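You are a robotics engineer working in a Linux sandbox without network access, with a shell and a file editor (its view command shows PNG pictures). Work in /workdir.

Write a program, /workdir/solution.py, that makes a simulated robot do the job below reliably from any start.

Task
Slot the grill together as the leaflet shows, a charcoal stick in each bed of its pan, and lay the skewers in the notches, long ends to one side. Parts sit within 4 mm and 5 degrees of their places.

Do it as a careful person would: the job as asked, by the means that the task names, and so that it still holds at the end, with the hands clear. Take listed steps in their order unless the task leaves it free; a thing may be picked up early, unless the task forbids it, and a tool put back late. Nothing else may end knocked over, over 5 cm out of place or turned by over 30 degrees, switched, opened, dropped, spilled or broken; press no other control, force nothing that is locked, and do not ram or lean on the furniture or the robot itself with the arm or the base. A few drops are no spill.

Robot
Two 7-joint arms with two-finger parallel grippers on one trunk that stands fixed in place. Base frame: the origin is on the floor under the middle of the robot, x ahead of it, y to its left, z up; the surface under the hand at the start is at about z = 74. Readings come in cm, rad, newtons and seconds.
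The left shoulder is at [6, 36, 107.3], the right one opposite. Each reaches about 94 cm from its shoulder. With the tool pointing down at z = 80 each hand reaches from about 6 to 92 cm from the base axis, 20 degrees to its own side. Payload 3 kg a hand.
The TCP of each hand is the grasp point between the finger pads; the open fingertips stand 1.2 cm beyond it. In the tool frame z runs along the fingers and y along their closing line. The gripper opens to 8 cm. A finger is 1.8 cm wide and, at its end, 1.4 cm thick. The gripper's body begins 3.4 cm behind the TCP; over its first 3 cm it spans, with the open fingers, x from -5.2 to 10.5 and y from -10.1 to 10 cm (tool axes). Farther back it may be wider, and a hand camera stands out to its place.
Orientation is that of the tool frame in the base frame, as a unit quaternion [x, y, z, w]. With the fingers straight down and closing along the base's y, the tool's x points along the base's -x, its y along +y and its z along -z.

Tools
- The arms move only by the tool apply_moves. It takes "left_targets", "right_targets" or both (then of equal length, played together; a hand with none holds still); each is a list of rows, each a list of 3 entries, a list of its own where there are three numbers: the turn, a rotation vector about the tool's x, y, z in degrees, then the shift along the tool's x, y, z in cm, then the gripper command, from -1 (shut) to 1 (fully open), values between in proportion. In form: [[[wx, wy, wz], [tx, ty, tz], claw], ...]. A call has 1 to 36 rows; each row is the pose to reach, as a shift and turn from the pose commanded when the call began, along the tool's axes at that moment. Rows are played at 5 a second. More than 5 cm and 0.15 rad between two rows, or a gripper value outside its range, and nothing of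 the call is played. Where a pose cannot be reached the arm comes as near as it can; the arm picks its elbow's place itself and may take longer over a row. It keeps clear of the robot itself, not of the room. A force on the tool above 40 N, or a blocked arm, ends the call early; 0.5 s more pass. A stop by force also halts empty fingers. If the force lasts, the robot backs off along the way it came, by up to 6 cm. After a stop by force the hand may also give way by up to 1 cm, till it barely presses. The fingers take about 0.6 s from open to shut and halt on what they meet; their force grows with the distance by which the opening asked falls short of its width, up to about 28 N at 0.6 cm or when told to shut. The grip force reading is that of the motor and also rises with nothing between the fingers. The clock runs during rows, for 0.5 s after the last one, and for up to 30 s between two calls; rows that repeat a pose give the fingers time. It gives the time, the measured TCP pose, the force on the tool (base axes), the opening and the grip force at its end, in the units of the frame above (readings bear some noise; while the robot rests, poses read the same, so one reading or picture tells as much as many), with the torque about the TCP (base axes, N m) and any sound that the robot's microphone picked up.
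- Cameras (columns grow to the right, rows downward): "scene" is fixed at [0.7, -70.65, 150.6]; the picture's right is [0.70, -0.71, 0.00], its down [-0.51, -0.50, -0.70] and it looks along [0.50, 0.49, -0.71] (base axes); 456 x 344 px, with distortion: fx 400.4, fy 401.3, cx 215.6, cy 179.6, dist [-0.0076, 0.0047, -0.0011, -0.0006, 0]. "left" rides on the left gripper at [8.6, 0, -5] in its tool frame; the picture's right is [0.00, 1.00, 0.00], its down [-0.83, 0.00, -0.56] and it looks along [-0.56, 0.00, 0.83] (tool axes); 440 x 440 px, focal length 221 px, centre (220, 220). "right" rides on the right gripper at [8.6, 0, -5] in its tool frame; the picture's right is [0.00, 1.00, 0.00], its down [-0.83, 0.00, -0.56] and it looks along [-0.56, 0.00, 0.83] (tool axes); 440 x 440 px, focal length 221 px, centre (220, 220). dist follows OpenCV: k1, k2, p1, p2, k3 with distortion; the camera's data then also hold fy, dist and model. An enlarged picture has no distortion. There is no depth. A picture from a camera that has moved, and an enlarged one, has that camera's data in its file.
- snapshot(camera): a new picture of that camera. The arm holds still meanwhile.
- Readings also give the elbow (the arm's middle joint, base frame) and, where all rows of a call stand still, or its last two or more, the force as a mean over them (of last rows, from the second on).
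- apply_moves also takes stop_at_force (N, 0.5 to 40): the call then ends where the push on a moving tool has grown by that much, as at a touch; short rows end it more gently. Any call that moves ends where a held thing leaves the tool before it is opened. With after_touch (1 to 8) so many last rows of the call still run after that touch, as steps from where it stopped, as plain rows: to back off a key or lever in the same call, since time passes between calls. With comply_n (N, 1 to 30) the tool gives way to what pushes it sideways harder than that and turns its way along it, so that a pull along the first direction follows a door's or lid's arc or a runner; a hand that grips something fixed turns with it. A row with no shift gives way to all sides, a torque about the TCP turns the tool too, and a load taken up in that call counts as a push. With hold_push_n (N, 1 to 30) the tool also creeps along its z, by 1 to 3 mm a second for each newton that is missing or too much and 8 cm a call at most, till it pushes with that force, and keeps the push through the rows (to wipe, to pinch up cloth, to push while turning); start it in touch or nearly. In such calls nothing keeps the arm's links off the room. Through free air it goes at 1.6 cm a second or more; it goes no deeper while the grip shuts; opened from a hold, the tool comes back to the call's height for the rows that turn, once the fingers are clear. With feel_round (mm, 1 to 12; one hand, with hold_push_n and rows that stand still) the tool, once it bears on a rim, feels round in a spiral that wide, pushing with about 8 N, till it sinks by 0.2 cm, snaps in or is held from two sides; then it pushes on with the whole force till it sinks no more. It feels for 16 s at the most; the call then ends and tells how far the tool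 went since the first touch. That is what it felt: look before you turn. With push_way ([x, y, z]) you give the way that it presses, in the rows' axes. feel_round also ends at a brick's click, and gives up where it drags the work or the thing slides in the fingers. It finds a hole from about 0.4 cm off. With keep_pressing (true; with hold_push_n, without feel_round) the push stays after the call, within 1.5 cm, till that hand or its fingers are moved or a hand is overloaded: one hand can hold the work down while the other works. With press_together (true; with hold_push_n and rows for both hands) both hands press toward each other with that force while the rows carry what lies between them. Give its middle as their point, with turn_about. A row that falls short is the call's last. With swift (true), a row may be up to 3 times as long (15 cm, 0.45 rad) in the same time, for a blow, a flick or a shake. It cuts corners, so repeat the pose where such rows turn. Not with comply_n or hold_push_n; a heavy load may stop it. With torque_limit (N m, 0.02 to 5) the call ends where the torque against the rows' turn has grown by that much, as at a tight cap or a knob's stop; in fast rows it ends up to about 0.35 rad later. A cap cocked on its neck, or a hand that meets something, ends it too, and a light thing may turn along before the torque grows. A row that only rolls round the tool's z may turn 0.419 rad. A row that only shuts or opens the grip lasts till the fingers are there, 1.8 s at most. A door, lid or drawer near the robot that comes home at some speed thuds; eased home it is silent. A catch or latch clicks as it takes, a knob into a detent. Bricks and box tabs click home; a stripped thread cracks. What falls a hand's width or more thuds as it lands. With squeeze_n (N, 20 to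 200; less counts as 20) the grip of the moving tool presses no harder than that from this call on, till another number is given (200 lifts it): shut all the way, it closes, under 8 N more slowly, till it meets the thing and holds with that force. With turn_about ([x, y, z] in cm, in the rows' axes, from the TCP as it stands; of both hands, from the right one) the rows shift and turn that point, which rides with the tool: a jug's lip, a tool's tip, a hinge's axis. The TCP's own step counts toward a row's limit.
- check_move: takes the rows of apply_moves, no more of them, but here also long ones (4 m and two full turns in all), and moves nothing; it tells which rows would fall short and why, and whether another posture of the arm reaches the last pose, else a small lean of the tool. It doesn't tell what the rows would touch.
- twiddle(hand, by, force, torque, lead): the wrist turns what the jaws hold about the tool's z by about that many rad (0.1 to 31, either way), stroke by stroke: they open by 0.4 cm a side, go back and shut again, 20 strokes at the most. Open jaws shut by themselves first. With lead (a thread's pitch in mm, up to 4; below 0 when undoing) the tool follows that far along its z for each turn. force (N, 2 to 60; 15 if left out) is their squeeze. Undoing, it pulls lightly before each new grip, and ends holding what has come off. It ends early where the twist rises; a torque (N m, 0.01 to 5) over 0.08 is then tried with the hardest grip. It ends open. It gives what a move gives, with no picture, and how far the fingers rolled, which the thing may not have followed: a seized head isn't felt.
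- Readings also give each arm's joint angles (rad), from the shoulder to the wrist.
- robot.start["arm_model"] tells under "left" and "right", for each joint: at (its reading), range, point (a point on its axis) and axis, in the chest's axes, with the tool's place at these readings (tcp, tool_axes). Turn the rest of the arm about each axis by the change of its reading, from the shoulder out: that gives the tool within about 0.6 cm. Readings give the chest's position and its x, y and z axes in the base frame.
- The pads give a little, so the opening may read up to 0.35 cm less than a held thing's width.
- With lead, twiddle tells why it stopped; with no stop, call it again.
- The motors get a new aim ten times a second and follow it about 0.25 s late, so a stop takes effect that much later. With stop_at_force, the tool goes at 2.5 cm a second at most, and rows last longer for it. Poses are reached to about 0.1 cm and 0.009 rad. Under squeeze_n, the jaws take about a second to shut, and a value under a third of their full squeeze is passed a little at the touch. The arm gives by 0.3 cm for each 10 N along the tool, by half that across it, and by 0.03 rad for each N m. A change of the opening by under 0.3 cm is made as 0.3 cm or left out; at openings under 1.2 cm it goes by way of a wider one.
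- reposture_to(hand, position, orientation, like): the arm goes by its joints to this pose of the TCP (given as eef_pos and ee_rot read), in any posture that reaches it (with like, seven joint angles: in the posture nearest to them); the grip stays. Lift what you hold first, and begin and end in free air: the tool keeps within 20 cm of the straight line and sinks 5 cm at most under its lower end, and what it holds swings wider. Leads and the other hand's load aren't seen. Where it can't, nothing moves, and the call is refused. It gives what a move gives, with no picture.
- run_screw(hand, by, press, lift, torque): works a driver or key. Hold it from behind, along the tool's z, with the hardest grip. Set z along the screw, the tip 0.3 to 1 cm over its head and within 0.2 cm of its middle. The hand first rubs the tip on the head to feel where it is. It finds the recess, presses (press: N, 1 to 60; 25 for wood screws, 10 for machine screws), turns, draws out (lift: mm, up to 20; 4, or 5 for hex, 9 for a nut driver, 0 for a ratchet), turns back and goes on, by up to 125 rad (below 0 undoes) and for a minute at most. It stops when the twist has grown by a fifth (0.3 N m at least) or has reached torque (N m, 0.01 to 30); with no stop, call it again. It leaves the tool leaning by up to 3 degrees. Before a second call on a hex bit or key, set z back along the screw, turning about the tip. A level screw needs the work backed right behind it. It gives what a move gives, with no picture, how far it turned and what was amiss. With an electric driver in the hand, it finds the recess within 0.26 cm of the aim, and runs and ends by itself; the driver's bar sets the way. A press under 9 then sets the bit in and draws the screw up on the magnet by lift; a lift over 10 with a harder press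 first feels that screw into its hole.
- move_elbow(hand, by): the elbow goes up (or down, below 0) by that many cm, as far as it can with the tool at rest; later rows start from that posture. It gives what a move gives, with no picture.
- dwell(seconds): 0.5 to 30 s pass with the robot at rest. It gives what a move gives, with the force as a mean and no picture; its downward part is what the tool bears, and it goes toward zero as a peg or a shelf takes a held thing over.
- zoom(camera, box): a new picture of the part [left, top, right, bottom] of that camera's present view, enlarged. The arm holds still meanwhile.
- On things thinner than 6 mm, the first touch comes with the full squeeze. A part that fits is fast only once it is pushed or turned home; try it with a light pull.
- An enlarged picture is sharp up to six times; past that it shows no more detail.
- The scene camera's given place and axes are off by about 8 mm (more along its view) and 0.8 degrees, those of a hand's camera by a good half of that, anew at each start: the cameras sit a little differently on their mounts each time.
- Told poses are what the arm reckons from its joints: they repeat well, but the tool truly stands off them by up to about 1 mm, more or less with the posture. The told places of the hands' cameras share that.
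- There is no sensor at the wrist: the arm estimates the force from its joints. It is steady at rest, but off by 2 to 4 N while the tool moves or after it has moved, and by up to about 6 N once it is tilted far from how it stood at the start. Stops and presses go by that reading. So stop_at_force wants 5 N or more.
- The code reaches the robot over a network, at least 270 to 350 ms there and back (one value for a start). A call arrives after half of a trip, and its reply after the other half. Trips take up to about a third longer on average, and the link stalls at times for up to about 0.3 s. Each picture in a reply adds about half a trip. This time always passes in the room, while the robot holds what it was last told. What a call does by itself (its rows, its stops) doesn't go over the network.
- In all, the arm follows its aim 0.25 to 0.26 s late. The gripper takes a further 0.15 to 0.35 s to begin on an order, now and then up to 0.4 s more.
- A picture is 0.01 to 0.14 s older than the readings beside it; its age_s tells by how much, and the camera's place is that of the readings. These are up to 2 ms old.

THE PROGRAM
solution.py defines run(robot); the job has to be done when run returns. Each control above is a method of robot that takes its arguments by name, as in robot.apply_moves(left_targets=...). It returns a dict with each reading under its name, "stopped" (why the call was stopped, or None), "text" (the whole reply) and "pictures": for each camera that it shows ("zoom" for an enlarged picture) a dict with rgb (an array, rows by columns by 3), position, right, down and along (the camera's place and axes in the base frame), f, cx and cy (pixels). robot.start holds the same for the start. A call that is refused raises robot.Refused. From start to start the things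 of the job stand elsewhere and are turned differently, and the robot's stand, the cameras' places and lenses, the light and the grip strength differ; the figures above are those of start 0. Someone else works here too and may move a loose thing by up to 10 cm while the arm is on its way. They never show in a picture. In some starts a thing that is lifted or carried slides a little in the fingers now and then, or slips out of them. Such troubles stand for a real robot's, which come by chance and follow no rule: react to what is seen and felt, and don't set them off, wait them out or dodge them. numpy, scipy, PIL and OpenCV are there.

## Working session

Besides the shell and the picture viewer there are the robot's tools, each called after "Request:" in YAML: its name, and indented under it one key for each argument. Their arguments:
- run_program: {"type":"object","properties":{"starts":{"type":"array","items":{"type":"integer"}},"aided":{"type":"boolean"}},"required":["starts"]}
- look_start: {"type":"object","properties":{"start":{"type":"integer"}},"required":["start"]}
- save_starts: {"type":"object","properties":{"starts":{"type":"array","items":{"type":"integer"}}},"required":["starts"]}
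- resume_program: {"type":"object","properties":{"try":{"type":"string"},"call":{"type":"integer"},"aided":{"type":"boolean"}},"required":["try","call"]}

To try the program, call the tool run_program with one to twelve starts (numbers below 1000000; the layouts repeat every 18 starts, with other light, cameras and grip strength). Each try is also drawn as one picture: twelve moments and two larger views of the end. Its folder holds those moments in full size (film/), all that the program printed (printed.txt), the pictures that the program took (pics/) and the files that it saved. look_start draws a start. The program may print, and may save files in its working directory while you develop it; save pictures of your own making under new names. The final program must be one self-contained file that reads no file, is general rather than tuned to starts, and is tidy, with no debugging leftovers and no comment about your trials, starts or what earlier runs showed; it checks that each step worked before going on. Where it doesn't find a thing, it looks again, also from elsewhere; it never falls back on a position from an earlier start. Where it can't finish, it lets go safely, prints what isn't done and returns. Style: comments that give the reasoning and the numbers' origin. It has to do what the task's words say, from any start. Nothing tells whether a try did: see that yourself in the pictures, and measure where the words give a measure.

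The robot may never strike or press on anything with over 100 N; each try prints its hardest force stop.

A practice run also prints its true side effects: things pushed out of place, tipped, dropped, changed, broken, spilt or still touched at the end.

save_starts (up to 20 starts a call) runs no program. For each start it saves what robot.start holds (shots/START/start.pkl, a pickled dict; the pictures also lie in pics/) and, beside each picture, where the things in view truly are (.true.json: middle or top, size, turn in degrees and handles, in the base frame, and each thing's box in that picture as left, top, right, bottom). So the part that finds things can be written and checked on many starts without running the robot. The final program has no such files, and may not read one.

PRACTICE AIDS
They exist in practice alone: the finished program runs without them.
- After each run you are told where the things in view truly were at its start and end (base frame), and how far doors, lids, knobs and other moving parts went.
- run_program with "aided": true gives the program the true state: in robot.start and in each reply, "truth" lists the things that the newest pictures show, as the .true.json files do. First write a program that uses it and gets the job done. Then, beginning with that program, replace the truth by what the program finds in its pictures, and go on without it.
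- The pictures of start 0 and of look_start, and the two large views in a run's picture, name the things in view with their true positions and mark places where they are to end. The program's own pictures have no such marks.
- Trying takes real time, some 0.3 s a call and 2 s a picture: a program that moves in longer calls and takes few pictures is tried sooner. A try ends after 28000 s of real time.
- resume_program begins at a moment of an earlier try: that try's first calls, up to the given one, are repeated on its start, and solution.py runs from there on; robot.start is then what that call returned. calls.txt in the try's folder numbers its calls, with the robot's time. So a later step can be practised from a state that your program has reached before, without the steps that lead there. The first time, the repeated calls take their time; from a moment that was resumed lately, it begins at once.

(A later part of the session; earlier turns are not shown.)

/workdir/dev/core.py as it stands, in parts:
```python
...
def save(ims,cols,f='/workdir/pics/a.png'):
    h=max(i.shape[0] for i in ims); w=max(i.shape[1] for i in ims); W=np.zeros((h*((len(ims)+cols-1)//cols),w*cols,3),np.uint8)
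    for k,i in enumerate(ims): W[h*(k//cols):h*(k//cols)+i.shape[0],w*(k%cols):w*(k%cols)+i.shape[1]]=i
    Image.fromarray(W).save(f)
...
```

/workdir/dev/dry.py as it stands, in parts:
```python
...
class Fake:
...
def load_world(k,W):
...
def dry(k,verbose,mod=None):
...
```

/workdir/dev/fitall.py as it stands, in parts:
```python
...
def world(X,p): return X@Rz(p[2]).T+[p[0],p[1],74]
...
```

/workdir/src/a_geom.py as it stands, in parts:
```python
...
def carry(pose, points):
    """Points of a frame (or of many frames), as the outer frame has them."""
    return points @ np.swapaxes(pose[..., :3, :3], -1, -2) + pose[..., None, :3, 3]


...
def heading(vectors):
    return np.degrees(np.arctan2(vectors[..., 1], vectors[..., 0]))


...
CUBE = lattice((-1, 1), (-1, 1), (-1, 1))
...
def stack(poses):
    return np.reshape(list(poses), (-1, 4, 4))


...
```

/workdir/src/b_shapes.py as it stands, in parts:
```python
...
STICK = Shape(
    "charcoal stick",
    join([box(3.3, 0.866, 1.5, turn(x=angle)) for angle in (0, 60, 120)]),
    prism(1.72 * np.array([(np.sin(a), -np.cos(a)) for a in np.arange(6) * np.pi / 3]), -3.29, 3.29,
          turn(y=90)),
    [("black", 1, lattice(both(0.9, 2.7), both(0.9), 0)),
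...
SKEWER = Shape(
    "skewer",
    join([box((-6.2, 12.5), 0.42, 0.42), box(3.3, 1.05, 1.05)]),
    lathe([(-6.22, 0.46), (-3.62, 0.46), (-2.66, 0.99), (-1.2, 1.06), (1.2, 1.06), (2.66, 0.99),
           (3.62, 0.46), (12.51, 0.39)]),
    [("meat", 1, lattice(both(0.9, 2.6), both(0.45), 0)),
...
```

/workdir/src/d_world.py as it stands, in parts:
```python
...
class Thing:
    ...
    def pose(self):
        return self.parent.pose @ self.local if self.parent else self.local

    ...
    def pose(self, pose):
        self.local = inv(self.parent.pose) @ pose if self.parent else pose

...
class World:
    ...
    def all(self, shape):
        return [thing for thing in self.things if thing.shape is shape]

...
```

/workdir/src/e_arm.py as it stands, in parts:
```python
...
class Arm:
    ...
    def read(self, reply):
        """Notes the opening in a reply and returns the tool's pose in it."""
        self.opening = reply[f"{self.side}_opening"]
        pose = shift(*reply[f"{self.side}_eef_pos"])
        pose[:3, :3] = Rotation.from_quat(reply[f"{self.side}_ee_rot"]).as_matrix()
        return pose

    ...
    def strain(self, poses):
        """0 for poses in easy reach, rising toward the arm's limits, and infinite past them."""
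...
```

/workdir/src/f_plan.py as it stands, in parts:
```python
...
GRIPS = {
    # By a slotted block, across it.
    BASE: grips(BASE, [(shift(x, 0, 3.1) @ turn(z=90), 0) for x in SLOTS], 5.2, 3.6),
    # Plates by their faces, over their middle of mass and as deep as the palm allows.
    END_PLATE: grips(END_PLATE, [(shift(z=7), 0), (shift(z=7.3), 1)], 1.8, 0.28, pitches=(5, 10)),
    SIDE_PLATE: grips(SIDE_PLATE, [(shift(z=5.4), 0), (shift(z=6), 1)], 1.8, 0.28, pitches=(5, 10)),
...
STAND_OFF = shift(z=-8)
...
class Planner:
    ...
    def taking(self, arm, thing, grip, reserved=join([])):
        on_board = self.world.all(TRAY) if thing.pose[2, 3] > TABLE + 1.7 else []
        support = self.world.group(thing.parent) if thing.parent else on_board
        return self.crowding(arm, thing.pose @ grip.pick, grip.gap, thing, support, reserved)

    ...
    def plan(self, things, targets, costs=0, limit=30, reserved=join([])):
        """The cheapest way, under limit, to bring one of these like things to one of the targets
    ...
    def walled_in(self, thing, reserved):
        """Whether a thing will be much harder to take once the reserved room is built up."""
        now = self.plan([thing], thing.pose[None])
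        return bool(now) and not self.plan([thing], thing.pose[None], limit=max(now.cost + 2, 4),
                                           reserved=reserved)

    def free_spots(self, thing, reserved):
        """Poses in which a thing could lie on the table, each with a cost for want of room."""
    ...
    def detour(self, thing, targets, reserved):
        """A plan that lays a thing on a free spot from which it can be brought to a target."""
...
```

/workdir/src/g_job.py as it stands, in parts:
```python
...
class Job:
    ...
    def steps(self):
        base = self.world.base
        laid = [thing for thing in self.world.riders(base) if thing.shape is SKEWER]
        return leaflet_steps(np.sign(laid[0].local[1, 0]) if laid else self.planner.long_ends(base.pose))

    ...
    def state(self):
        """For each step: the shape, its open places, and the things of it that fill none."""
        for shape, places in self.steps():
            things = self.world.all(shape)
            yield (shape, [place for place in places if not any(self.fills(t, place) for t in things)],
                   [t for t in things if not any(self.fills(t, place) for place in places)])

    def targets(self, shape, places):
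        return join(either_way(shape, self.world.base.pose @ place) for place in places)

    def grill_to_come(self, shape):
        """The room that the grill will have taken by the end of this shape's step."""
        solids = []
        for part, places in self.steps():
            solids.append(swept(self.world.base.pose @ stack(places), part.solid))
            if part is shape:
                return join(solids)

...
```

```bash
cd /workdir; cat src/g_job.py; cat dev/wrap.py dev/dry.py dev/lg.sh dev/build.sh
```

```text
# ---------------------------------------------------------------- the job

# Camera stations for each arm (x, y toward its side, z, yaw, pitch). From the first round the
# cameras see all that the arms reach; the second looks behind what stands in their way.
PARK = 27, 66, 114, -45, 5
ROUNDS = [[(44, 30, 117, 0, 15), (64, 28, 117, 0, 15), (52, 2, 117, 0, 20), PARK],
          [(55, 55, 115, -40, 25), (68, 40, 114, -80, 25), (62, 12, 115, 70, 25),
           (38, 15, 115, 0, 30), PARK]]
# How a thing may have slid in the fingers: in their plane, hardly out of it.
IN_HAND = [0.5, 0.06, 0.4, 0.7, 3, 0.7]
# How far a part that was let go may have settled from where it was held.
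SETTLED = [0.3, 0.3, 0.2, 1.5, 1.5, 1.5]


class Job:
    def __init__(self, robot):
        self.arms = [Arm(robot, side) for side in ("left", "right")]
        self.world = World()
        self.planner = Planner(self.world, self.arms)

    def other(self, arm):
        return self.arms[arm is self.arms[0]]

    def travel(self, arm, goal):
        # An empty hand passes over the height of the finished grill, in case things were moved.
        far = not arm.held and not close(arm.pose, goal, 6, 30)
        points = self.planner.path(arm, goal, TABLE + 18 * far)
        if not points:
            raise Trouble(f"the {arm.side} arm has no free way")
        for point in points:
            arm.move(point)

    def park(self, arm):
        if not close(arm.pose, arm.camera_at(*PARK), 1, 5):
            self.travel(arm, arm.camera_at(*PARK))

    def send(self, arm, goal):
        self.park(self.other(arm))
        self.travel(arm, goal)

    def look(self, arm, at=None):
        other = self.other(arm)
        hand = other.pose @ hand_solid(other.opening)
        return arm.look(join([hand, other.solid(other.pose, other.opening, False)[len(hand):]]), at)

    def survey(self):
        views = []
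        for stations in ROUNDS:
            for arm in self.arms:
                own = []
                for station in stations:
                    self.send(arm, arm.camera_at(*station))
                    if not arm.held:
                        arm.gap = 8
                        if arm.mount is CAMERA_MOUNT:
                            arm.calibrate()
                    own.append(self.look(arm))
                    if arm.held:
                        own[-1].hand = join([own[-1].hand, arm.held.solid])
                if arm.wood is None:
                    arm.wood = wood_colour(own)
                for view in own:
                    view.wood = arm.wood
                views += own
            if not self.world.take_stock(views):
                break

    def steps(self):
        base = self.world.base
        laid = [thing for thing in self.world.riders(base) if thing.shape is SKEWER]
        return leaflet_steps(np.sign(laid[0].local[1, 0]) if laid else self.planner.long_ends(base.pose))

    def fills(self, thing, place):
        """Whether a thing sits in a place of the grill: 4 mm and 5 degrees, less what is unsure."""
        return thing.parent is self.world.base and any(
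            close(thing.local, pose, 0.33, 4) for pose in either_way(thing.shape, place))

    def state(self):
        """For each step: the shape, its open places, and the things of it that fill none."""
        for shape, places in self.steps():
            things = self.world.all(shape)
            yield (shape, [place for place in places if not any(self.fills(t, place) for t in things)],
                   [t for t in things if not any(self.fills(t, place) for place in places)])

    def targets(self, shape, places):
        return join(either_way(shape, self.world.base.pose @ place) for place in places)

    def grill_to_come(self, shape):
        """The room that the grill will have taken by the end of this shape's step."""
        solids = []
        for part, places in self.steps():
            solids.append(swept(self.world.base.pose @ stack(places), part.solid))
            if part is shape:
                return join(solids)

    def next_plan(self):
        """What to move next, or None when all places are filled."""
        base, planner = self.world.base, self.planner
        if base is None:
            raise Trouble("the base is not to be seen")
        if not self.world.riders(base) and (base.parent or not planner.workable(base.pose)):
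            stands, costs = planner.better_stands(base)
            plan = planner.plan([base], stands, costs) if len(stands) else None
            if plan:
                return plan
        to_do = [step for step in self.state() if step[1]]
        if not to_do:
            return None
        held = [arm.held for arm in self.arms if arm.held]
        # What the growing grill would wall in is laid aside while the hand still gets at it.
        for shape, places, things in to_do[1:]:
            reserved = self.grill_to_come(shape)
            for thing in things:
                if shape not in PLATES and (thing in held or not held and planner.walled_in(thing, reserved)):
                    plan = planner.detour(thing, self.targets(shape, places), reserved)
                    if plan:
                        return plan
        shape, places, things = to_do[0]
        things = [thing for thing in things if thing in held] or things
        if not things:
            raise Trouble(f"no {shape.name} is to be seen")
        # The farthest place gets the first choice among the parts.
        middle = np.mean([thing.pose[:3, 3] for thing in things], 0)
        places.sort(key=lambda place: -norm((base.pose @ place)[:3, 3] - middle))
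        plans = itertools.chain(
            (planner.plan(things, self.targets(shape, [place]), limit=EASY) for place in places),
            (planner.detour(thing, self.targets(shape, places), self.grill_to_come(shape))
             for thing in things if shape not in PLATES),
            (planner.plan(things, self.targets(shape, [place])) for place in places))
        plan = next(filter(None, plans), None)
        if not plan:
            raise Trouble(f"there is no way to get a {shape.name} to its place")
        return plan

    def pick(self, arm, thing, grip):
        """Takes a thing after a close look; False if that look calls for another grip."""
        spread = lying_spread(thing.shape)
        if thing.shape in PLATES:
            # From over its grip the camera sees a plate edge on, so it first looks at its face.
            self.park(self.other(arm))
            self.travel(arm, self.planner.viewpoint(arm, thing, thing.pose))
            views = [self.look(arm, carry(thing.pose, thing.shape.corners * 1.3))]
            self.world.measure(thing.parent or thing, views, spread)
            self.world.measure(thing, views, [0.3, 0.1, 0.1, 1, 0.5, 0.5])
            spread = [0.05, 0.25, 0.05, 1, 0.1, 1]
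        arm.gap = grip.gap
        self.send(arm, thing.pose @ grip.pick @ STAND_OFF)
        self.world.measure(thing, [self.look(arm)], spread)
        goal = thing.pose @ grip.pick
        if not np.isfinite(self.planner.taking(arm, thing, grip) + arm.strain(goal)):
            return False
        arm.move(goal @ shift(z=-6))
        if not arm.move(goal, gently=True):
            raise Trouble(f"the hand met something on its way to the {thing.shape.name}")
        arm.set_gap(0)
        if abs(arm.opening - grip.width) > 0.12 + 0.15 * grip.width:
            arm.set_gap(grip.gap)
            raise Trouble(f"the fingers missed the {thing.shape.name}")
        arm.held, arm.grip = thing, grip
        thing.parent, thing.local = arm, inv(grip.hold)
        arm.move(self.planner.clear_of_all(arm, arm.pose))
        return True

    def watch(self, arm, thing):
        """The other hand's view of a plate at the grill, brought into line with the grill as the
        working hand has measured it, which cancels the difference between the two arms."""
        base = self.world.base
        view = self.look(self.other(arm), carry(thing.pose, thing.shape.corners * 1.3 + [0, 0, -3]))
        seen = self.world.sight(base, [view], [0.2, 0.2, 0.1, 0.1, 0.1, 0.3])
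        if seen is None:
            raise Trouble("the base is not where it should be")
        view.camera = base.pose @ inv(seen) @ view.camera
        return view

    def bed(self, place, views):
        """A stick's place, shifted so that the fingers pass inside the pan's walls: the pan has
        3 mm of play along its length, and the outer beds leave a finger just 2 mm."""
        pan, = self.world.all(PAN)
        self.world.measure(pan, views, SETTLED)
        x, y = pan.local[:2, 3]
        return shift(np.clip(place[0, 3], x - 8.28, x + 8.28) - place[0, 3], y / 2) @ place

    def put(self, arm, target):
        thing, base, world = arm.held, self.world.base, self.world
        seat = on_grill(target @ inv(thing.local))
        watched = seat and thing.shape in PLATES
        place = inv(base.pose) @ target
        self.send(arm, self.planner.clear_of_all(arm, target @ inv(thing.local)))
        if watched:
            self.travel(self.other(arm), self.planner.viewpoint(self.other(arm), thing, target))
        for _ in range(3):
            views = [self.look(arm)]
            if seat:
                world.measure(base, views, lying_spread(BASE))
                target = base.pose @ (self.bed(place, views) if thing.shape is STICK else place)
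            world.measure(thing, [self.watch(arm, thing)] if watched else views, IN_HAND)
            rise = shift(z=thing.pose[2, 3] - target[2, 3])
            goal = shift(z=0.1) @ target @ inv(thing.local)
            arm.move(rise @ goal)
            if arm.move(goal, gently=True):
                if seat:
                    world.measure(thing, [self.watch(arm, thing) if watched else self.look(arm)], IN_HAND)
                if close(thing.pose, target, 0.4, 3):
                    break
            arm.move(rise @ goal)
        else:
            raise Trouble(f"the {thing.shape.name} does not go home")
        self.let_go(arm, base if seat else None)
        views = [self.look(arm)] + ([self.watch(arm, thing)] if watched else [])
        world.measure(thing, views, SETTLED if seat else lying_spread(thing.shape))

    def let_go(self, arm, parent):
        arm.held.attach(parent)
        arm.held = None
        arm.set_gap(release_gap(arm.grip))
        arm.move(arm.pose @ STAND_OFF)

    def recover(self):
        """Backs off after a trouble and takes stock afresh."""
        for arm in self.arms:
            if arm.held and arm.opening < arm.grip.width / 2:
                self.world.things.remove(arm.held)
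                arm.held = None
            if arm.pose[2, 3] < TABLE + 22:
                arm.move(self.planner.clear_of_all(arm, arm.pose))
        self.survey()

    def work(self):
        troubles = 0
        self.survey()
        for _ in range(60):
            try:
                plan = self.next_plan()
                if not plan:
                    break
                if plan.arm.held or self.pick(plan.arm, plan.thing, plan.grip):
                    self.put(plan.arm, plan.target)
            except Trouble as trouble:
                print(f"Trouble: {trouble}.")
                troubles += 1
                if troubles > 0:
                    break
                self.recover()
        for arm in self.arms:
            self.park(arm)


def run(robot):
    Job(robot).work()


# ================================================================ development wrapper
import pickle, time, traceback
np.set_printoptions(precision=2, suppress=True, linewidth=200)
_LOG = []
_STATE = {"t": 0, "n": 0, "truth": None, "file": None}
def _log(*a):
    line = " ".join(str(x) for x in a)
    _LOG.append(line)
    if _STATE["file"]: print("#%d t%.0f" % (_STATE["n"], _STATE["t"]), line, file=_STATE["file"], flush=True)
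def _p(pose): return "%s y%.1f" % (pose[:3, 3], heading(pose[:3, 0]))
_NAMES = {"base": "grill base", "end plate": "grill end plate", "side plate": "notched side plate", "pan": "charcoal pan", "charcoal stick": "charcoal stick", "skewer": "pork skewer"}
_MID = {"base": (0, 0, 2), "end plate": (0, 0, 5), "side plate": (0, 0, 3.8), "pan": (0, 0, 1.2), "charcoal stick": (0, 0, 0), "skewer": (3.15, 0, 0)}
def _err(name, pose):
    T = _STATE["truth"]
    if not T or name not in _NAMES: return ""
    mid = carry(pose, np.array([_MID[name]], float))[0]
    c = [np.array(t.get("middle", t.get("centre", t.get("position", [0, 0, 0]))), float) for t in T if t.get("name") == _NAMES[name]]
    return "err %s" % (mid - min(c, key=lambda x: norm(x - mid))) if c else ""
class _Rec:
    def __init__(s, robot):
        s.r, s.calls, s.start, s.Refused = robot, [], robot.start, robot.Refused
    def __getattr__(s, name):
        def call(**kw):
            r = getattr(s.r, name)(**kw)
            s.calls.append((name, kw, r))
            _STATE["n"] += 1; _STATE["t"] = r.get("time", _STATE["t"])
            if r.get("truth") and r.get("pictures"): _STATE["truth"] = r["truth"]
            if "left_eef_pos" in r: _STATE["last"] = r
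            extra = [l for l in r["text"].split("\n") if not l.startswith(("left_", "right_", "chest", "time", "left joints", "right joints", "truth"))]
            if name == "apply_moves" and (r["stopped"] or extra): _log("   REPLY", r["stopped"], [e[:200] for e in extra if e != r["stopped"]])
            return r
        return call
def _wrap(cls, name, after):
    f = getattr(cls, name)
    def g(s, *a, **k):
        t = time.process_time(); r = f(s, *a, **k); after(s, r, time.process_time() - t, *a, **k); return r
    setattr(cls, name, g)
def _after_play(s, r, dt, poses, **k):
    L = _STATE["last"]; m = s.read(L); d = step_between(poses[-1], m)
    _log("  play", s.side[0], len(poses), _p(poses[-1]), "off %.2f %.1f" % (norm(d[:3]), norm(d[3:])), "op", s.opening, "F", L[s.side + "_contact_force"],
         "elb", (np.array(L[s.side + "_elbow"]) - s.joints(m)[1]).round(0), "gentle" if k else "")
_wrap(Arm, "play", _after_play)
_wrap(World, "fit", lambda s, r, dt, shape, pose, spread, views, others: _log(" fit", shape.name, len(views), _p(r[0]), "step", step_between(pose, r[0]), "sup %.2f" % r[1], _err(shape.name, r[0])))
_FITS, _VIEWS = [], {}
def _keep(s, r, dt, shape, pose, spread, views, others):
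    for v in views: _VIEWS.setdefault(id(v), (v, dict(rgb=v.rgb.astype(np.uint8), f=v.focal, centre=v.centre, camera=v.camera.copy(), hand=v.hand, wood=v.wood)))
    _FITS.append(dict(n=_STATE["n"], name=shape.name, guess=pose, spread=spread, views=[_VIEWS[id(v)][1] for v in views], others=others, pose=r[0], support=r[1], truth=_STATE["truth"],
        things=[(t.shape.name, t.pose) for t in s.things]))
_wrap(World, "fit", _keep)
_wrap(World, "search", lambda s, r, dt, shape, *a: _log("search", shape.name, "none" if r is None else _p(r), "%.1fs" % dt))
_wrap(Arm, "calibrate", lambda s, r, dt: _log("mount", s.side, step_between(CAMERA_MOUNT, s.mount)))
_wrap(Job, "next_plan", lambda s, r, dt: _log("PLAN", r and "%s %s cost %.1f from %s to %s grip %s" % (r.arm.side, r.thing.shape.name, r.cost, _p(r.thing.pose), _p(r.target), step_between(DOWN, r.grip.pick)), "%.1fs" % dt))
_recover = Job.recover
def _rec(s, *a):
    _log("TROUBLE", traceback.format_exc().strip().split("\n")[-1]); return _recover(s, *a)
Job.recover = _rec
_run = run
def run(robot):
    _STATE["file"] = open("log.txt", "w"); rec = _Rec(robot); t = time.process_time()
    try:
        _run(rec)
    except Exception:
        _log(traceback.format_exc()); print(traceback.format_exc()[-600:])
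    finally:
        pickle.dump((robot.start, rec.calls), open("rec.pkl", "wb")); pickle.dump(_FITS, open("fits.pkl", "wb"))
        print("calls", len(rec.calls), "time %.0f cpu %.0f" % (_STATE["t"], time.process_time() - t))
import sys
exec(open('/workdir/dev/core.py').read())
SH={s.name:s for s in (BASE,END_PLATE,SIDE_PLATE,PAN,STICK,SKEWER,HOLDER,TRAY,LEAFLET)}
class Fake:
    def __init__(s,k):
        s.start=pickle.load(open(f'/workdir/shots/{k}/start.pkl','rb')); s.st=dict(s.start); s.P={}; s.n=0; s.rows=0; s.job=None
        for h in ('left','right'):
            T=shift(*s.st[h+'_eef_pos']); T[:3,:3]=Rotation.from_quat(s.st[h+'_ee_rot']).as_matrix(); s.P[h]=T
    def apply_moves(s,stop_at_force=None,**kw):
        (key,rows),=kw.items(); h=key[:-8]; assert len(rows)<=36,len(rows); s.n+=1; s.rows+=len(rows)
        prev=s.P[h]; arm=s.job.arms[h=='right']
        for w,t,c in rows:
            T=s.P[h]@steps_to_poses(list(t)+list(w)); assert close(prev,T,5,8.59),step_between(prev,T); prev=T; assert -1<=c<=1
            sp=norm(arm.joints(T)[0]-arm.shoulder)
            if not 21.3<sp<71.9: print('   SPAN',h,sp,T[:3,3])
        s.P[h]=T; s.st[h+'_eef_pos']=list(T[:3,3]); s.st[h+'_ee_rot']=list(Rotation.from_matrix(T[:3,:3]).as_quat())
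        s.st[h+'_opening']=max(4*(c+1),s.width if c==-1 else 0); return dict(s.st)
def load_world(k,W):
    L=pickle.load(open(f'/workdir/dev/w{k}.pkl','rb')); holder=None
    if k==11:
        L=[e for e in L if not(e[0]=='charcoal stick')]+[(s.name,p) for s,p in true_things(k) if s is STICK]
    for n,p in L:
        t=Thing(SH[n],p); W.things.append(t)
        if n==HOLDER.name: holder=t
        if SH[n] in PLATES: t.attach(holder)
        W.footholds=np.vstack([W.footholds,carry(p,t.shape.corners*(t.shape is not SKEWER))[:,:2]],dtype=np.float32)
def dry(k,verbose,mod=None):
    R=Fake(k); J=Job(R); R.job=J; R.width=0; load_world(k,J.world)
    if mod: mod(J)
    J.survey=lambda *a:[J.park(a) for a in J.arms]; J.look=lambda *a,**k:None; J.watch=lambda *a:None; J.world.measure=lambda *a:None
    J.inspect=lambda *a:None
    np_=J.next_plan; out=[]
    def nxt():
        t=time.time(); r=np_()
        if r:
            R.width=r.grip.width; seat=on_grill(r.target@r.grip.hold)
            out.append('%s%s%s%.0f'%(r.arm.side[0].upper(),{'base':'B','end plate':'e','side plate':'s','pan':'p','charcoal stick':'c','skewer':'k'}[r.thing.shape.name],'' if seat else '>',r.cost))
            if verbose or not seat: print('  ',out[-1],r.thing.pose[:2,3],'%.0f'%heading(r.thing.pose[:3,0]),'->',r.target[:2,3],'%.0f'%heading(r.target[:3,0]),'at',r.grip.pick[:3,3],'axis',r.grip.pick[:3,2],'%.1fs'%(time.time()-t))
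        return r
    J.next_plan=nxt; t=time.time(); J.work()
    print(k,' '.join(out),'calls',R.n,'rows',R.rows,'%.0fs'%(time.time()-t),flush=True)
if __name__=='__main__':
    for k in map(int,sys.argv[2:]): dry(k,sys.argv[1]=='v')
#!/bin/sh
# lg.sh run from to [all]
f=$(ls -d /workdir/runs/$1*)/log.txt
awk -v a=$2 -v b=$3 '{n=substr($1,2)+0} n>=a && n<=b' $f | if [ "$4" = all ]; then cat; else grep -v search | awk '!/ play / || /gentle/'; fi | sed -E 's/ +/ /g; s/\[ /[/g; s/ \]/]/g; s/charcoal //; s/ t[0-9]+ / /; s/ elb \[[^]]*\]//; s/-0\. /0 /g; s/ gentle//' | cut -c1-150
#!/bin/sh
# build.sh [dev]
cd /workdir; cat src/[a-z]_*.py > solution.py
[ "$1" = dev ] && cat dev/wrap.py >> solution.py
python -m py_compile solution.py && wc -l solution.py
```

```bash
cd /workdir; cat dev/core.py | head -80; cat dev/ed.py; (timeout 570 python dev/dry.py q 0 1 2 3 4 5 6 7 8 > /tmp/dryA.txt 2>&1 &  timeout 570 python dev/dry.py q 9 10 11 12 13 14 15 16 17 > /tmp/dryB.txt 2>&1; wait); cat /tmp/dryA.txt /tmp/dryB.txt | cut -c1-170
```

```text
import os; os.environ["OPENBLAS_NUM_THREADS"]="1"
import glob,pickle,json,sys,os,time
for _f in sorted(glob.glob('/workdir/src/[a-z]_*.py')): exec(compile(open(_f).read(),_f,'exec'))
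from PIL import Image
np.set_printoptions(precision=2,suppress=True,linewidth=170)
def loadsv(k):
    return {e[0]:e for e in pickle.load(open(glob.glob(f'/workdir/runs/00[89]_start{k}/pics.pkl')[0],'rb'))}
def told(P):
    T=np.eye(4); u,_,vt=np.linalg.svd(np.array([P['right'],P['down'],P['along']]).T); T[:3,:3]=u@vt; T[:3,3]=P['position']; return T
def svviews(k,tags=('A','B','C','D'),hs='lr'):
    M=pickle.load(open('/workdir/dev/mounts.pkl','rb')); L=loadsv(k); V={}
    for h in hs:
        for t in tags:
            P=L[t+h][2]; tool=told(P)@inv(CAMERA_MOUNT)
            V[t+h]=View(P,tool@M[k,h],tool@hand_solid(0 if t=='B' else 8)[:7] if 'hand_solid' in globals() else join([]))
    return V
def ortho(v,T,xr,yr,res,step=1,gamma=.7):
    xs=np.arange(xr[0],xr[1],res); ys=np.arange(yr[1],yr[0],-res)
    X=np.stack([*np.meshgrid(xs,ys),np.zeros((len(ys),len(xs)))],-1)
    uv=v.project(carry(T,X.reshape(-1,3))).reshape(len(ys),len(xs),2).astype(np.float32)
    im=cv2.remap(v.rgb,uv,None,cv2.INTER_CUBIC)
    im=(255*(np.clip(im,0,255)/255.)**gamma).astype(np.uint8); ov=im.copy()
    if step:
        gx=np.arange(np.ceil(xr[0]/step)*step,xr[1],step); gy=np.arange(np.ceil(yr[0]/step)*step,yr[1],step)
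        for x in gx: u=int(round((x-xr[0])/res)); cv2.line(ov,(u,0),(u,im.shape[0]),(0,255,255),1)
        for y in gy: w=int(round((yr[1]-y)/res)); cv2.line(ov,(0,w),(im.shape[1],w),(0,255,255),1)
        im=cv2.addWeighted(im,.75,ov,.25,0)
        for x in gx: cv2.putText(im,'%g'%round(x,2),(int(round((x-xr[0])/res))+2,12),0,.35,(255,0,255),1)
        for y in gy: cv2.putText(im,'%g'%round(y,2),(2,int(round((yr[1]-y)/res))-2),0,.35,(255,0,255),1)
    return im
def truth(k):
    out=[]
    for l in open('/workdir/dev/tab.txt').read().split('== start ')[k+1].split('\n')[1:]:
        import re
        m=re.match(r'\s+([a-z ]+) (\[.*?\]) (\[.*?\]) (\S+) (\S+)',l)
        if m: out.append((m[1],np.array(eval(m[2])),float(m[4])))
    return out
def save(ims,cols,f='/workdir/pics/a.png'):
    h=max(i.shape[0] for i in ims); w=max(i.shape[1] for i in ims); W=np.zeros((h*((len(ims)+cols-1)//cols),w*cols,3),np.uint8)
    for k,i in enumerate(ims): W[h*(k//cols):h*(k//cols)+i.shape[0],w*(k%cols):w*(k%cols)+i.shape[1]]=i
    Image.fromarray(W).save(f)
def true_things(k):
    out=[]
    for n,c,y in truth(k):
        if n=='grill base': out.append((BASE,shift(c[0],c[1],74)@turn(z=y)))
        if n=='grill end plate': out.append((END_PLATE,shift(c[0],c[1],74.8)@turn(z=y+90)))
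        if n=='notched side plate': out.append((SIDE_PLATE,shift(c[0],c[1],74.8)@turn(z=y)))
        if n=='charcoal pan': out.append((PAN,shift(c[0],c[1],74)@turn(z=y)))
        if n=='charcoal stick': out.append((STICK,shift(*c)@turn(z=y+90)))
        if n=='pork skewer': out.append((SKEWER,shift(*c)@turn(z=y-90)@shift(-3.15)))
    return out
def overlay(v,items,solid=None,k=2,gamma=.7):
    im=cv2.resize((255*(np.clip(v.rgb,0,255)/255.)**gamma).astype(np.uint8),None,fx=k,fy=k,interpolation=cv2.INTER_CUBIC)
    if solid is None: solid=join([p@s.solid for s,p in items])
    for s,p in items:
        if s.edges is None: continue
        for u in v.project(carry(p,v.visible_edges(p,s.edges,solid)[:,:3])): cv2.circle(im,tuple(int(round(((a+.5)*k-.5)*8)) for a in u),6,(0,255,0),-1,cv2.LINE_AA,3)
    return im
if 'Arm' not in globals():
    class Arm: pass
NOTES=[]
def note(*a): NOTES.append(a)
def svall(k,tags='ABC'):
    V=svviews(k,tags)
    for h in 'lr':
        w=wood_colour([V[t+h] for t in tags])
        for t in tags: V[t+h].wood=w
    return V
def lp(f):
    j=json.load(open(f[:-4]+'.json')); j['rgb']=np.array(Image.open(f).convert('RGB')); return j
SH={s.name:s for s in (BASE,END_PLATE,SIDE_PLATE,PAN,STICK,SKEWER,HOLDER,TRAY,LEAFLET)}
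def fits(run): return pickle.load(open(glob.glob('/workdir/runs/%s*/fits.pkl'%run)[0],'rb'))
def mkview(d): return View(dict(rgb=d['rgb'],f=d['f'],cx=d['centre'][0]+.5,cy=d['centre'][1]+.5),d['camera'],d['hand'],d['wood'])
def showfit(F,k=2,i=0,pose=None):
    v=mkview(F['views'][i]); s=SH[F['name']]; p=F['pose'] if pose is None else pose
    im=overlay(v,[(s,p)],join([F['others'],p@s.solid]),k); cv2.putText(im,'#%d %s %.2f'%(F['n'],F['name'],F['support']),(5,18),0,.6,(255,255,0),2); return im
def find(FS,n,name): return next(F for F in FS if F['n']==n and name in F['name'])
def sub(f,a,b):
    f='/workdir/src/'+[x for x in __import__('os').listdir('/workdir/src') if x.startswith(f+'_')][0] if len(f)==1 else f
    s=open(f).read(); assert s.count(a)==1,(f,a,s.count(a)); open(f,'w').write(s.replace(a,b))
   Rk>7 [ 56.54 -33.26] 180 -> [ 60. -36.] 180 at [6.3 0.  0.7] axis [ 0.  0. -1.] 6.9s
   Rk>5 [ 60. -36.] 180 -> [36.  3.] -150 at [6.3 0.  0.7] axis [ 0.  0. -1.] 5.7s
   Lc>4 [53.51 23.91] 162 -> [60. 33.] 180 at [ 0.  -0.8  0.4] axis [ 0.  0. -1.] 13.8s
   Rc>6 [31.97 13.29] -79 -> [ 39. -12.] -120 at [-0.   -0.14  0.38] axis [ 0.    0.34 -0.94] 5.9s
Trouble: there is no way to get a skewer to its place.
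0 Rk>7 Rk>5 Re0 Re0 Lp0 Lc0 Lc1 Lc>4 Lc0 Rc>6 Lc0 Rs0 Rs0 Rk0 Rk0 Rk1 Rk1 Rk0 Rk1 calls 284 rows 2786 89s
   Lc>7 [86.26  5.58] 43 -> [81. 21.] 30 at [0.   0.2  0.35] axis [-0.   -0.5  -0.87] 1.4s
1 Re0 Re0 Lp0 Lc0 Lc0 Lc0 Lc>7 Lc0 Ls0 Ls0 Rk1 Rk1 Rk0 Rk1 Rk1 Rk1 Rk1 calls 254 rows 2644 18s
2 Re0 Re0 Lp0 Lc2 Lc3 Lc3 Lc5 Rs0 Ls0 Rk0 Rk1 Rk1 Rk1 Rk1 Rk0 Rk2 calls 242 rows 2512 24s
   Lc>8 [70.76 27.04] 79 -> [78.  6.] 60 at [-1.34 -0.05  0.57] axis [ 0.38  0.08 -0.92] 5.8s
   Rk>10 [ 42.15 -31.79] 80 -> [45. 24.] 150 at [-5.04 -0.    0.4 ] axis [-0.14  0.   -0.99] 18.1s
3 Lc>8 Le0 Le0 Lp0 Lc0 Rc0 Lc0 Lc0 Ls0 Ls0 Rk1 Rk1 Rk1 Rk0 Rk2 Rk2 Rk>10 Rk0 calls 274 rows 2794 88s
   Lk>2 [ 46.89 -23.5 ] -7 -> [72. 12.] 0 at [6.3 0.  0.4] axis [ 0.  0. -1.] 1.1s
   Lc>3 [60.48 36.61] -179 -> [51. 45.] -150 at [0.  0.  0.4] axis [ 0.  0. -1.] 5.2s
4 Lk>2 Re0 Re0 Lp0 Rc0 Lc0 Lc1 Lc>3 Lc0 Rs0 Ls0 Lk0 Rk1 Rk0 Rk1 Rk2 Rk2 Rk0 calls 271 rows 2688 28s
   Lc>6 [78.97 30.53] -37 -> [78. 21.] 0 at [0.   0.94 0.38] axis [-0.   -0.34 -0.94] 3.7s
5 Re0 Le0 Lp0 Lc1 Lc0 Lc1 Lc>6 Lc1 Ls0 Ls0 Rk1 Rk1 Rk1 Rk0 Rk1 Rk0 Rk2 calls 255 rows 2587 38s
   RB>7 [ 75.07 -11.62] -179 -> [ 70.57 -10.12] -119 at [12.5  0.   3.1] axis [ 0.  0. -1.] 3.3s
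   Lc>15 [83.14  4.53] 133 -> [75. 27.] 90 at [ 2.44 -0.17  0.55] axis [-0.38  0.27 -0.88] 7.4s
   Lc>5 [89.09 25.37] 88 -> [75. 27.] 30 at [0.   0.14 0.38] axis [-0.   -0.34 -0.94] 6.5s
6 RB>7 Re0 Le0 Rp0 Rc6 Lc1 Lc>15 Lc0 Lc>5 Lc2 Rs0 Rs0 Rk1 Rk1 Rk1 Rk0 Rk1 Rk0 Rk5 calls 287 rows 2728 77s
7 Le0 Le0 Lp0 Rc0 Lc0 Lc0 Lc0 Ls0 Ls0 Rk1 Rk0 Rk1 Rk1 Rk0 Rk1 Rk3 calls 247 rows 2608 79s
   LB>2 [75.36  4.94] 90 -> [73.86  4.94] 90 at [12.5  0.   3.1] axis [ 0.  0. -1.] 3.2s
   Lc>7 [85.14 26.68] 128 -> [78. 45.] 90 at [ 0.08 -0.04  0.61] axis [-0.13  0.06 -0.99] 6.4s
   Rk>12 [ 82.26 -27.32] -100 -> [51. -6.] -120 at [-5.1  0.   0.7] axis [ 0.  0. -1.] 15.8s
9 LB>2 Le1 Le0 Rp0 Lc0 Lc4 Lc6 Lc>7 Lc0 Ls0 Ls0 Rk1 Rk1 Rk2 Rk3 Rk2 Rk3 Rk>12 Lk0 calls 285 rows 2853 89s
   Rk>4 [ 80.41 -17.51] 97 -> [ 78. -24.] 90 at [6.3  0.06 0.4 ] axis [ 0.   -0.14 -0.99] 6.9s
   Rk>2 [ 78. -24.] 90 -> [ 69. -30.] 0 at [6.3 0.  0.4] axis [ 0.  0. -1.] 5.1s
10 Rk>4 Rk>2 Re0 Le0 Lp0 Rc0 Rc0 Lc0 Lc0 Ls0 Ls0 Rk0 Rk0 Rk1 Rk1 Rk0 Rk1 Rk0 calls 269 rows 2716 34s
   Lc>3 [33.8 41.1] -136 -> [39. 18.] -150 at [-0.09  0.    0.61] axis [ 0.14 -0.   -0.99] 10.9s
   Lc>4 [42.8 38.3] -160 -> [39. 12.] 150 at [0.  0.  0.4] axis [ 0.  0. -1.] 6.6s
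   Lc>2 [53.1 38.5] -171 -> [57. 42.] 180 at [0.  0.  0.4] axis [ 0.  0. -1.] 4.9s
11 Re0 Re0 Lp0 Lc0 Lc>3 Rc0 Lc>4 Rc0 Lc>2 Lc1 Ls0 Ls0 Rk1 Rk1 Rk0 Rk2 Rk2 Lk1 Lk3 calls 286 rows 2848 48s
   Lc>4 [36.16 47.59] 155 -> [60. 45.] 180 at [-0.   -0.07  0.39] axis [ 0.    0.17 -0.98] 13.3s
12 Re0 Le0 Lp0 Lc0 Lc0 Lc0 Lc>4 Lc6 Ls0 Ls0 Lk1 Lk1 Rk1 Rk1 Rk0 Lk3 Rk5 calls 250 rows 2477 126s
   Rc>6 [71.23  5.22] 101 -> [ 81. -12.] 0 at [-1.19  0.    0.61] axis [ 0.14  0.   -0.99] 4.2s
   Lc>4 [45.26 25.14] 39 -> [60. 30.] 60 at [0.  0.8 0.4] axis [ 0.  0. -1.] 7.0s
13 Rc>6 Re0 Re0 Rp0 Rc3 Lc2 Lc0 Lc>4 Lc0 Rs0 Rs0 Rk1 Rk1 Rk1 Rk1 Rk0 Rk1 Rk3 calls 272 rows 2744 47s
   Lc>6 [35.28 12.75] -55 -> [36.  0.] -90 at [2.44 0.   0.57] axis [-0.39  0.   -0.92] 11.9s
   Rk>8 [ 67.18 -31.64] 86 -> [72.  0.] 120 at [-5.1   0.1   0.69] axis [-0.   -0.14 -0.99] 5.1s
14 Le0 Re0 Lp0 Lc0 Lc0 Rc2 Lc>6 Lc0 Rs0 Ls0 Rk1 Rk1 Rk0 Rk1 Rk2 Rk2 Rk>8 Rk5 calls 273 rows 2848 115s
   Lc>5 [88.13 47.87] 88 -> [84. 45.] 90 at [0.   0.87 0.39] axis [-0.   -0.17 -0.98] 2.8s
   Lc>13 [93.33 36.24] 43 -> [84. 45.] 0 at [-1.36  0.12  0.55] axis [ 0.43 -0.2  -0.88] 2.5s
Trouble: there is no way to get a charcoal stick to its place.
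15 Le1 Le0 Lp0 Lc5 Lc>5 Lc0 Lc>13 Lc0 calls 123 rows 1061 20s
   Lc>5 [85.84  3.4 ] 176 -> [78. 18.] -90 at [0.29 0.   0.55] axis [-0.47  0.   -0.88] 0.7s
   Lc>3 [78. 18.] -90 -> [51.  0.] -120 at [0.  0.  0.4] axis [ 0.  0. -1.] 7.2s
16 Lc>5 Re0 Re0 Rp0 Lc0 Lc2 Lc3 Lc>3 Rc0 Rs0 Ls0 Rk1 Rk0 Rk1 Rk1 Rk1 Rk0 Rk6 calls 270 rows 2758 56s
```

```bash
cd /workdir; cat > dev/t6.py <<'EOF'
exec(open('/workdir/dev/dry.py').read().split("if __name__")[0])
def topview(J,f='/workdir/pics/a.png',extra=[]):
    S=7; im=np.full((110*S,150*S,3),230,np.uint8)
    def px(p): return np.c_[(75-p[:,1])*S,(115-p[:,0])*S].astype(np.int32)
    for t in J.world.things:
        for b in t.solid:
            cv2.polylines(im,[cv2.convexHull(px(carry(b,CUBE)))],True,(200,0,0) if t.shape is SKEWER else (0,0,0),1)
    for s in extra:
        for b in s: cv2.polylines(im,[cv2.convexHull(px(carry(b,CUBE)))],True,(0,0,255),1)
    cv2.polylines(im,[cv2.convexHull(px(J.world.footholds))],True,(0,160,0),1)
    for a in J.arms: cv2.circle(im,tuple(px(a.shoulder[None])[0].tolist()),5,(255,0,255),-1)
    return im
def mk(k):
    R=Fake(k); J=Job(R); R.job=J; R.width=0; load_world(k,J.world); return J
if __name__=='__main__':
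    save([cv2.resize(topview(mk(int(k))),None,fx=.8,fy=.8,interpolation=cv2.INTER_AREA) for k in sys.argv[1:]],2)
EOF
python dev/t6.py 0 15; grep -A22 "== start 0" dev/tab.txt | head -24 | cut -c1-120
```

```text
== start 0 L [69.14, 4.65, 100.96] R [51.79, -35.51, 101.9] cam [  0.7  -70.65 150.6 ] chest [0.01, 0.01, 107.29]
    charcoal pan [40.6, -14.1, 75.2] [27.6, 8.0, 2.4] -96.0 0 
    charcoal stick [32.0, 13.5, 75.5] [3.5, 6.6, 3.0] 11.0 0 
    charcoal stick [53.6, 24.1, 75.5] [3.5, 6.6, 3.0] -108.0 0 
    charcoal stick [60.0, 35.5, 75.5] [3.5, 6.6, 3.0] -92.0 0 
    charcoal stick [76.9, 0.3, 75.5] [3.5, 6.6, 3.0] 138.0 0 
    grill base [55.5, -15.0, 76.0] [30.0, 15.0, 4.0] -90.0 0 
    grill end plate [51.7, 8.4, 79.8] [0.3, 12.0, 10.0] -83.0 0 
    grill end plate [52.2, 4.4, 79.8] [0.3, 12.0, 10.0] -83.0 0 
    notched side plate [50.7, 16.3, 78.6] [29.0, 0.3, 7.6] 7.0 0 
    notched side plate [51.2, 12.3, 78.6] [29.0, 0.3, 7.6] 7.0 0 
    pork skewer [29.6, -17.8, 75.1] [2.2, 18.7, 2.2] 171.0 0 
    pork skewer [35.0, -48.5, 76.1] [2.2, 18.7, 2.2] -3.0 0 
    pork skewer [43.5, -49.0, 76.1] [2.2, 18.7, 2.2] -3.0 0 
    pork skewer [52.1, -49.5, 76.1] [2.2, 18.7, 2.2] -3.0 0 
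    pork skewer [53.4, -33.1, 75.1] [2.2, 18.7, 2.2] -90.0 0 
    pork skewer [56.4, -49.7, 76.1] [2.2, 18.7, 2.2] -3.0 0 
== start 1 L [52.54, 17.28, 108.86] R [58.18, -23.17, 102.18] cam [ -8.42 -80.   228.27] chest [-0.01, 0.01, 107.28]
    charcoal pan [47.3, -1.7, 75.2] [27.6, 8.0, 2.4] -107.0 0 
    charcoal stick [46.6, 39.2, 75.5] [3.5, 6.6, 3.0] -47.0 0 
    charcoal stick [78.3, 17.7, 75.5] [3.5, 6.6, 3.0] 18.0 0 
    charcoal stick [82.9, 39.3, 75.5] [3.5, 6.6, 3.0] 84.0 0 
    charcoal stick [86.3, 5.7, 75.5] [3.5, 6.6, 3.0] -47.0 0 
```

View /workdir/pics/a.png

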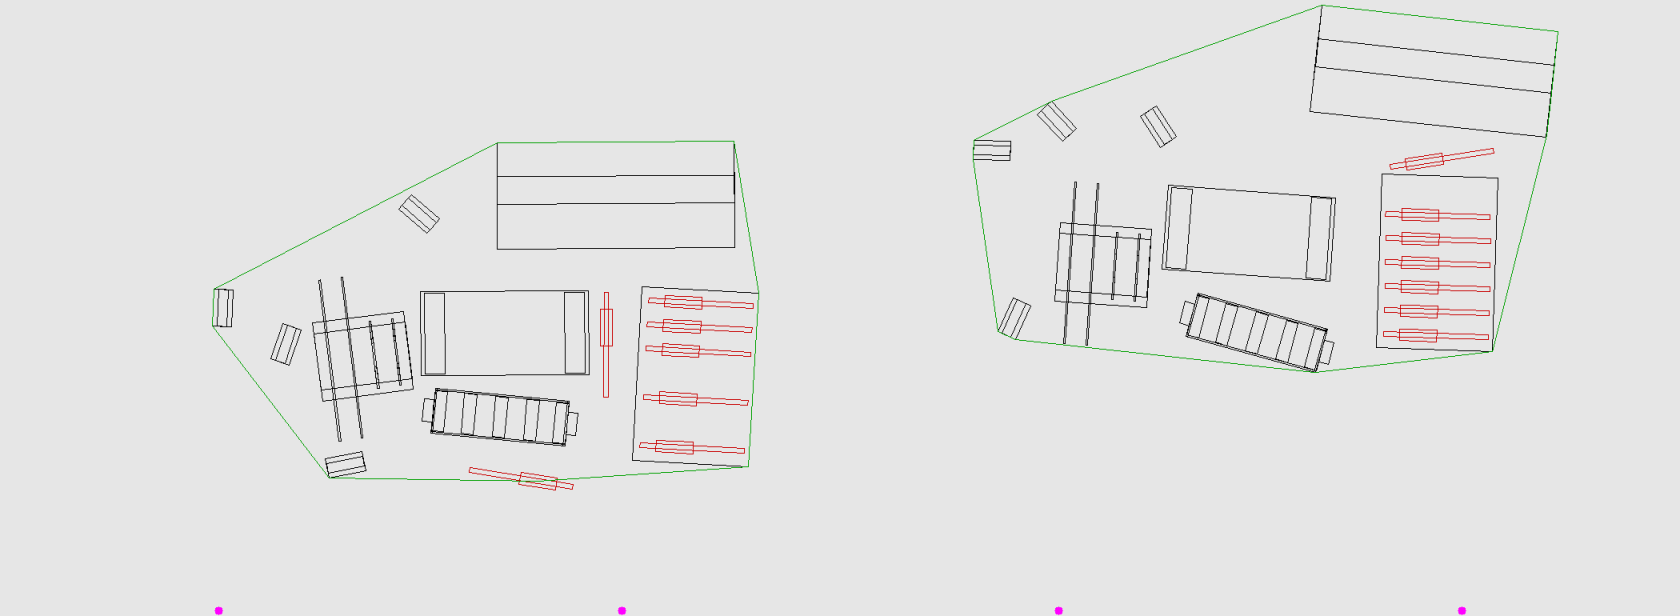

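```bash
cd /workdir; cat > dev/t7.py <<'EOF'
exec(open('/workdir/dev/t6.py').read().split("if __name__=='__main__':\n    save")[0])
def build(J,upto,skip=()):
    base=J.world.base
    for shape,places in J.steps()[:upto]:
        things=[t for t in J.world.all(shape) if t not in skip]
        for t,p in zip(things,places): t.parent=base; t.local=p
def feas(J,t):
    out=[]
    for arm in J.arms:
        for g in GRIPS[t.shape]:
            p=t.pose@g.pick; s=arm.strain(p)+arm.strain(p@STAND_OFF)
            if np.isfinite(s): out.append((arm.side,round(g.cost,1),round(float(s),1),round(float(J.planner.taking(arm,t,g)),1),g))
    return out
if __name__=='__main__':
    J=mk(0); t=min(J.world.all(SKEWER),key=lambda t:t.pose[0,3]); build(J,5,[t]); print(t.pose[:3,3],heading(t.pose[:3,0]))
    F=feas(J,t); print(len(F),[f[:4] for f in sorted(F,key=lambda f:sum(f[1:4]))[:8]])
    print([ (s.name,len(p),len(th)) for s,p,th in J.state()])
    s,p,th=list(J.state())[-1]
    print(J.planner.plan([t],J.targets(s,p)) is not None, J.planner.detour(t,J.targets(s,p),J.grill_to_come(s)) is not None)
    J=mk(15)
    for t in J.world.all(STICK):
        F=feas(J,t); print(t.pose[:3,3],heading(t.pose[:3,0]),len(F),[f[:4] for f in sorted(F,key=lambda f:sum(f[1:4]))[:4]])
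    build(J,2)
    for t in J.world.all(STICK):
        F=feas(J,t); print(t.pose[:3,3],heading(t.pose[:3,0]),len(F),[f[:4] for f in sorted(F,key=lambda f:sum(f[1:4]))[:4]])
EOF
python dev/t7.py; python dev/dry.py v 0 | cut -c1-140 | tail -12
```

```text
[ 29.06 -21.14  75.09] 80.94062790331938
1491 [('right', 1.0, 0.1, 0.0), ('right', 1.7, 0.1, 0.0), ('right', 2.0, 0.0, 0.0), ('right', 2.5, 0.1, 0.0), ('right', 2.7, 0.0, 0.0), ('right', 3.2, 0.1, 0.0), ('right', 2.5, 0.9, 0.0), ('left', 3.0, 0.5, 0.0)]
[('end plate', 0, 0), ('pan', 0, 0), ('charcoal stick', 0, 0), ('side plate', 0, 0), ('skewer', 1, 1)]
True True
[92.41 18.17 75.48] -147.02780994705137 30 [('left', 8.7, 0.8, 0.6), ('left', 10.7, 0.8, 0.1), ('left', 12.7, 0.5, 1.5), ('left', 10.0, 0.7, inf)]
[88.13 47.87 75.49] 88.37823496534921 103 [('left', 4.0, 0.4, 0.0), ('left', 4.5, 0.0, 0.0), ('left', 4.0, 0.7, 0.0), ('left', 4.5, 0.5, 0.0)]
[58.12 43.91 75.49] 155.40945519867944 573 [('left', 2.0, 0.0, 0.0), ('left', 2.8, 0.0, 0.0), ('left', 2.8, 0.0, 0.0), ('left', 3.2, 0.0, 0.0)]
[93.33 36.24 75.5 ] 43.062315942464025 58 [('left', 12.1, 0.5, 1.5), ('left', 9.1, 0.5, inf), ('left', 11.1, 0.3, inf), ('left', 7.4, 0.4, inf)]
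[92.41 18.17 75.48] -147.02780994705137 30 [('left', 10.0, 0.7, inf), ('left', 12.0, 0.8, inf), ('left', 10.0, 0.7, inf), ('left', 12.0, 0.8, inf)]
[88.13 47.87 75.49] 88.37823496534921 103 [('left', 4.0, 0.4, 0.0), ('left', 4.5, 0.0, 0.0), ('left', 4.0, 0.7, 0.0), ('left', 4.5, 0.5, 0.0)]
[58.12 43.91 75.49] 155.40945519867944 573 [('left', 2.0, 0.0, 0.0), ('left', 2.8, 0.0, 0.0), ('left', 2.8, 0.0, 0.0), ('left', 3.2, 0.0, 0.0)]
[93.33 36.24 75.5 ] 43.062315942464025 58 [('left', 9.6, 0.5, 1.9), ('left', 10.1, 0.7, 1.9), ('left', 11.6, 0.3, 2.0), ('left', 12.1, 0.5, 1.5)]
   Rc>6 [31.97 13.29] -79 -> [ 39. -12.] -120 at [-0.   -0.14  0.38] axis [ 0.    0.34 -0.94] 6.3s
   Lc0 [ 39. -12.] -120 -> [55.47 -6.75] -180 at [0.   0.   0.62] axis [ 0.  0. -1.] 4.1s
   Rs0 [51.13 12.14] 7 -> [ 60.   -15.14] -90 at [0.  0.  5.4] axis [ 0.  0. -1.] 4.2s
   Rs0 [50.63 16.11] 7 -> [ 51.   -15.17] -90 at [0.  0.  5.4] axis [ 0.  0. -1.] 4.2s
   Rk0 [36.  3.] -150 -> [55.46 -4.95] -180 at [6.3 0.  0.4] axis [ 0.  0. -1.] 0.2s
   Rk0 [ 43.79 -46.08] -93 -> [55.47 -8.35] -180 at [6.3 0.  0.4] axis [ 0.  0. -1.] 0.1s
   Rk1 [ 61.02 -47.05] -93 -> [ 55.48 -11.75] -180 at [6.3 0.  0.4] axis [ 0.  0. -1.] 0.1s
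   Rk1 [ 56.73 -46.79] -93 -> [ 55.5  -15.15] -180 at [6.3 0.  0.4] axis [ 0.  0. -1.] 0.1s
   Rk0 [ 52.4  -46.58] -93 -> [ 55.51 -18.55] -180 at [6.3 0.  0.4] axis [ 0.  0. -1.] 0.1s
   Rk1 [ 29.06 -21.14] 81 -> [ 55.52 -21.95] -180 at [6.36 0.   0.4 ] axis [-0.14  0.   -0.99] 0.1s
Trouble: there is no way to get a skewer to its place.
0 Rk>7 Rk>5 Re0 Re0 Lp0 Lc0 Lc1 Lc>4 Lc0 Rc>6 Lc0 Rs0 Rs0 Rk0 Rk0 Rk1 Rk1 Rk0 Rk1 calls 284 rows 2786 96s
```

```bash
cd /workdir; cat > dev/t8.py <<'EOF'
exec(open('/workdir/dev/t7.py').read().rsplit("if __name__=='__main__':",1)[0])
J=mk(0); t=min(J.world.all(SKEWER),key=lambda t:abs(t.pose[0,3]-35)); build(J,5,[t]); print(t.pose[:3,3],heading(t.pose[:3,0]))
F=feas(J,t); print(len(F),[f[:4] for f in sorted(F,key=lambda f:sum(f[1:4]))[:8]])
s,p,th=list(J.state())[-1]
print(J.planner.plan([t],J.targets(s,p)) is not None, J.planner.detour(t,J.targets(s,p),J.grill_to_come(s)) is not None)
for b in J.world.base.pose@stack([J.steps()[-1][1][0],J.steps()[-1][1][-1]]): print(b[:3,3],heading(b[:3,0]), J.planner.plan([t],b[None]) is not None)
J=mk(15); t=J.world.all(STICK)[0]; R=J.grill_to_come(STICK)
print(J.planner.walled_in(t,R)); s,p,th=list(J.state())[2]
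d=J.planner.detour(t,J.targets(s,p),R); print(d and (d.cost,d.target[:3,3]))
sp,c=J.planner.free_spots(t,R); d=J.planner.plan([t],sp,c); print(len(sp),d and (d.cost,d.target[:3,3],d.grip.pick))
EOF
python dev/t8.py
```

```text
[ 35.15 -45.48  75.53] -93.23806779259165
1342 [('left', 8.0, 2.1, inf), ('left', 9.3, 2.6, inf), ('left', 9.0, 1.6, inf), ('left', 10.3, 2.7, inf), ('left', 10.3, 2.1, inf), ('left', 10.1, 1.7, inf), ('left', 11.5, 2.8, inf), ('left', 11.5, 1.9, inf)]
False False
[55.46 -4.95 87.67] -179.7906674803653 False
[ 55.53 -25.35  87.67] -179.7906674803653 False
False
(np.float64(11.779909068607493), array([72. , 45. , 75.5]))
244 (np.float64(10.656219942009264), array([72. , 45. , 75.5]), array([[-0.82,  0.21, -0.53,  2.53],
       [ 0.17,  0.98,  0.11, -0.07],
       [ 0.54,  0.  , -0.84,  0.52],
       [ 0.  ,  0.  ,  0.  ,  1.  ]]))
```

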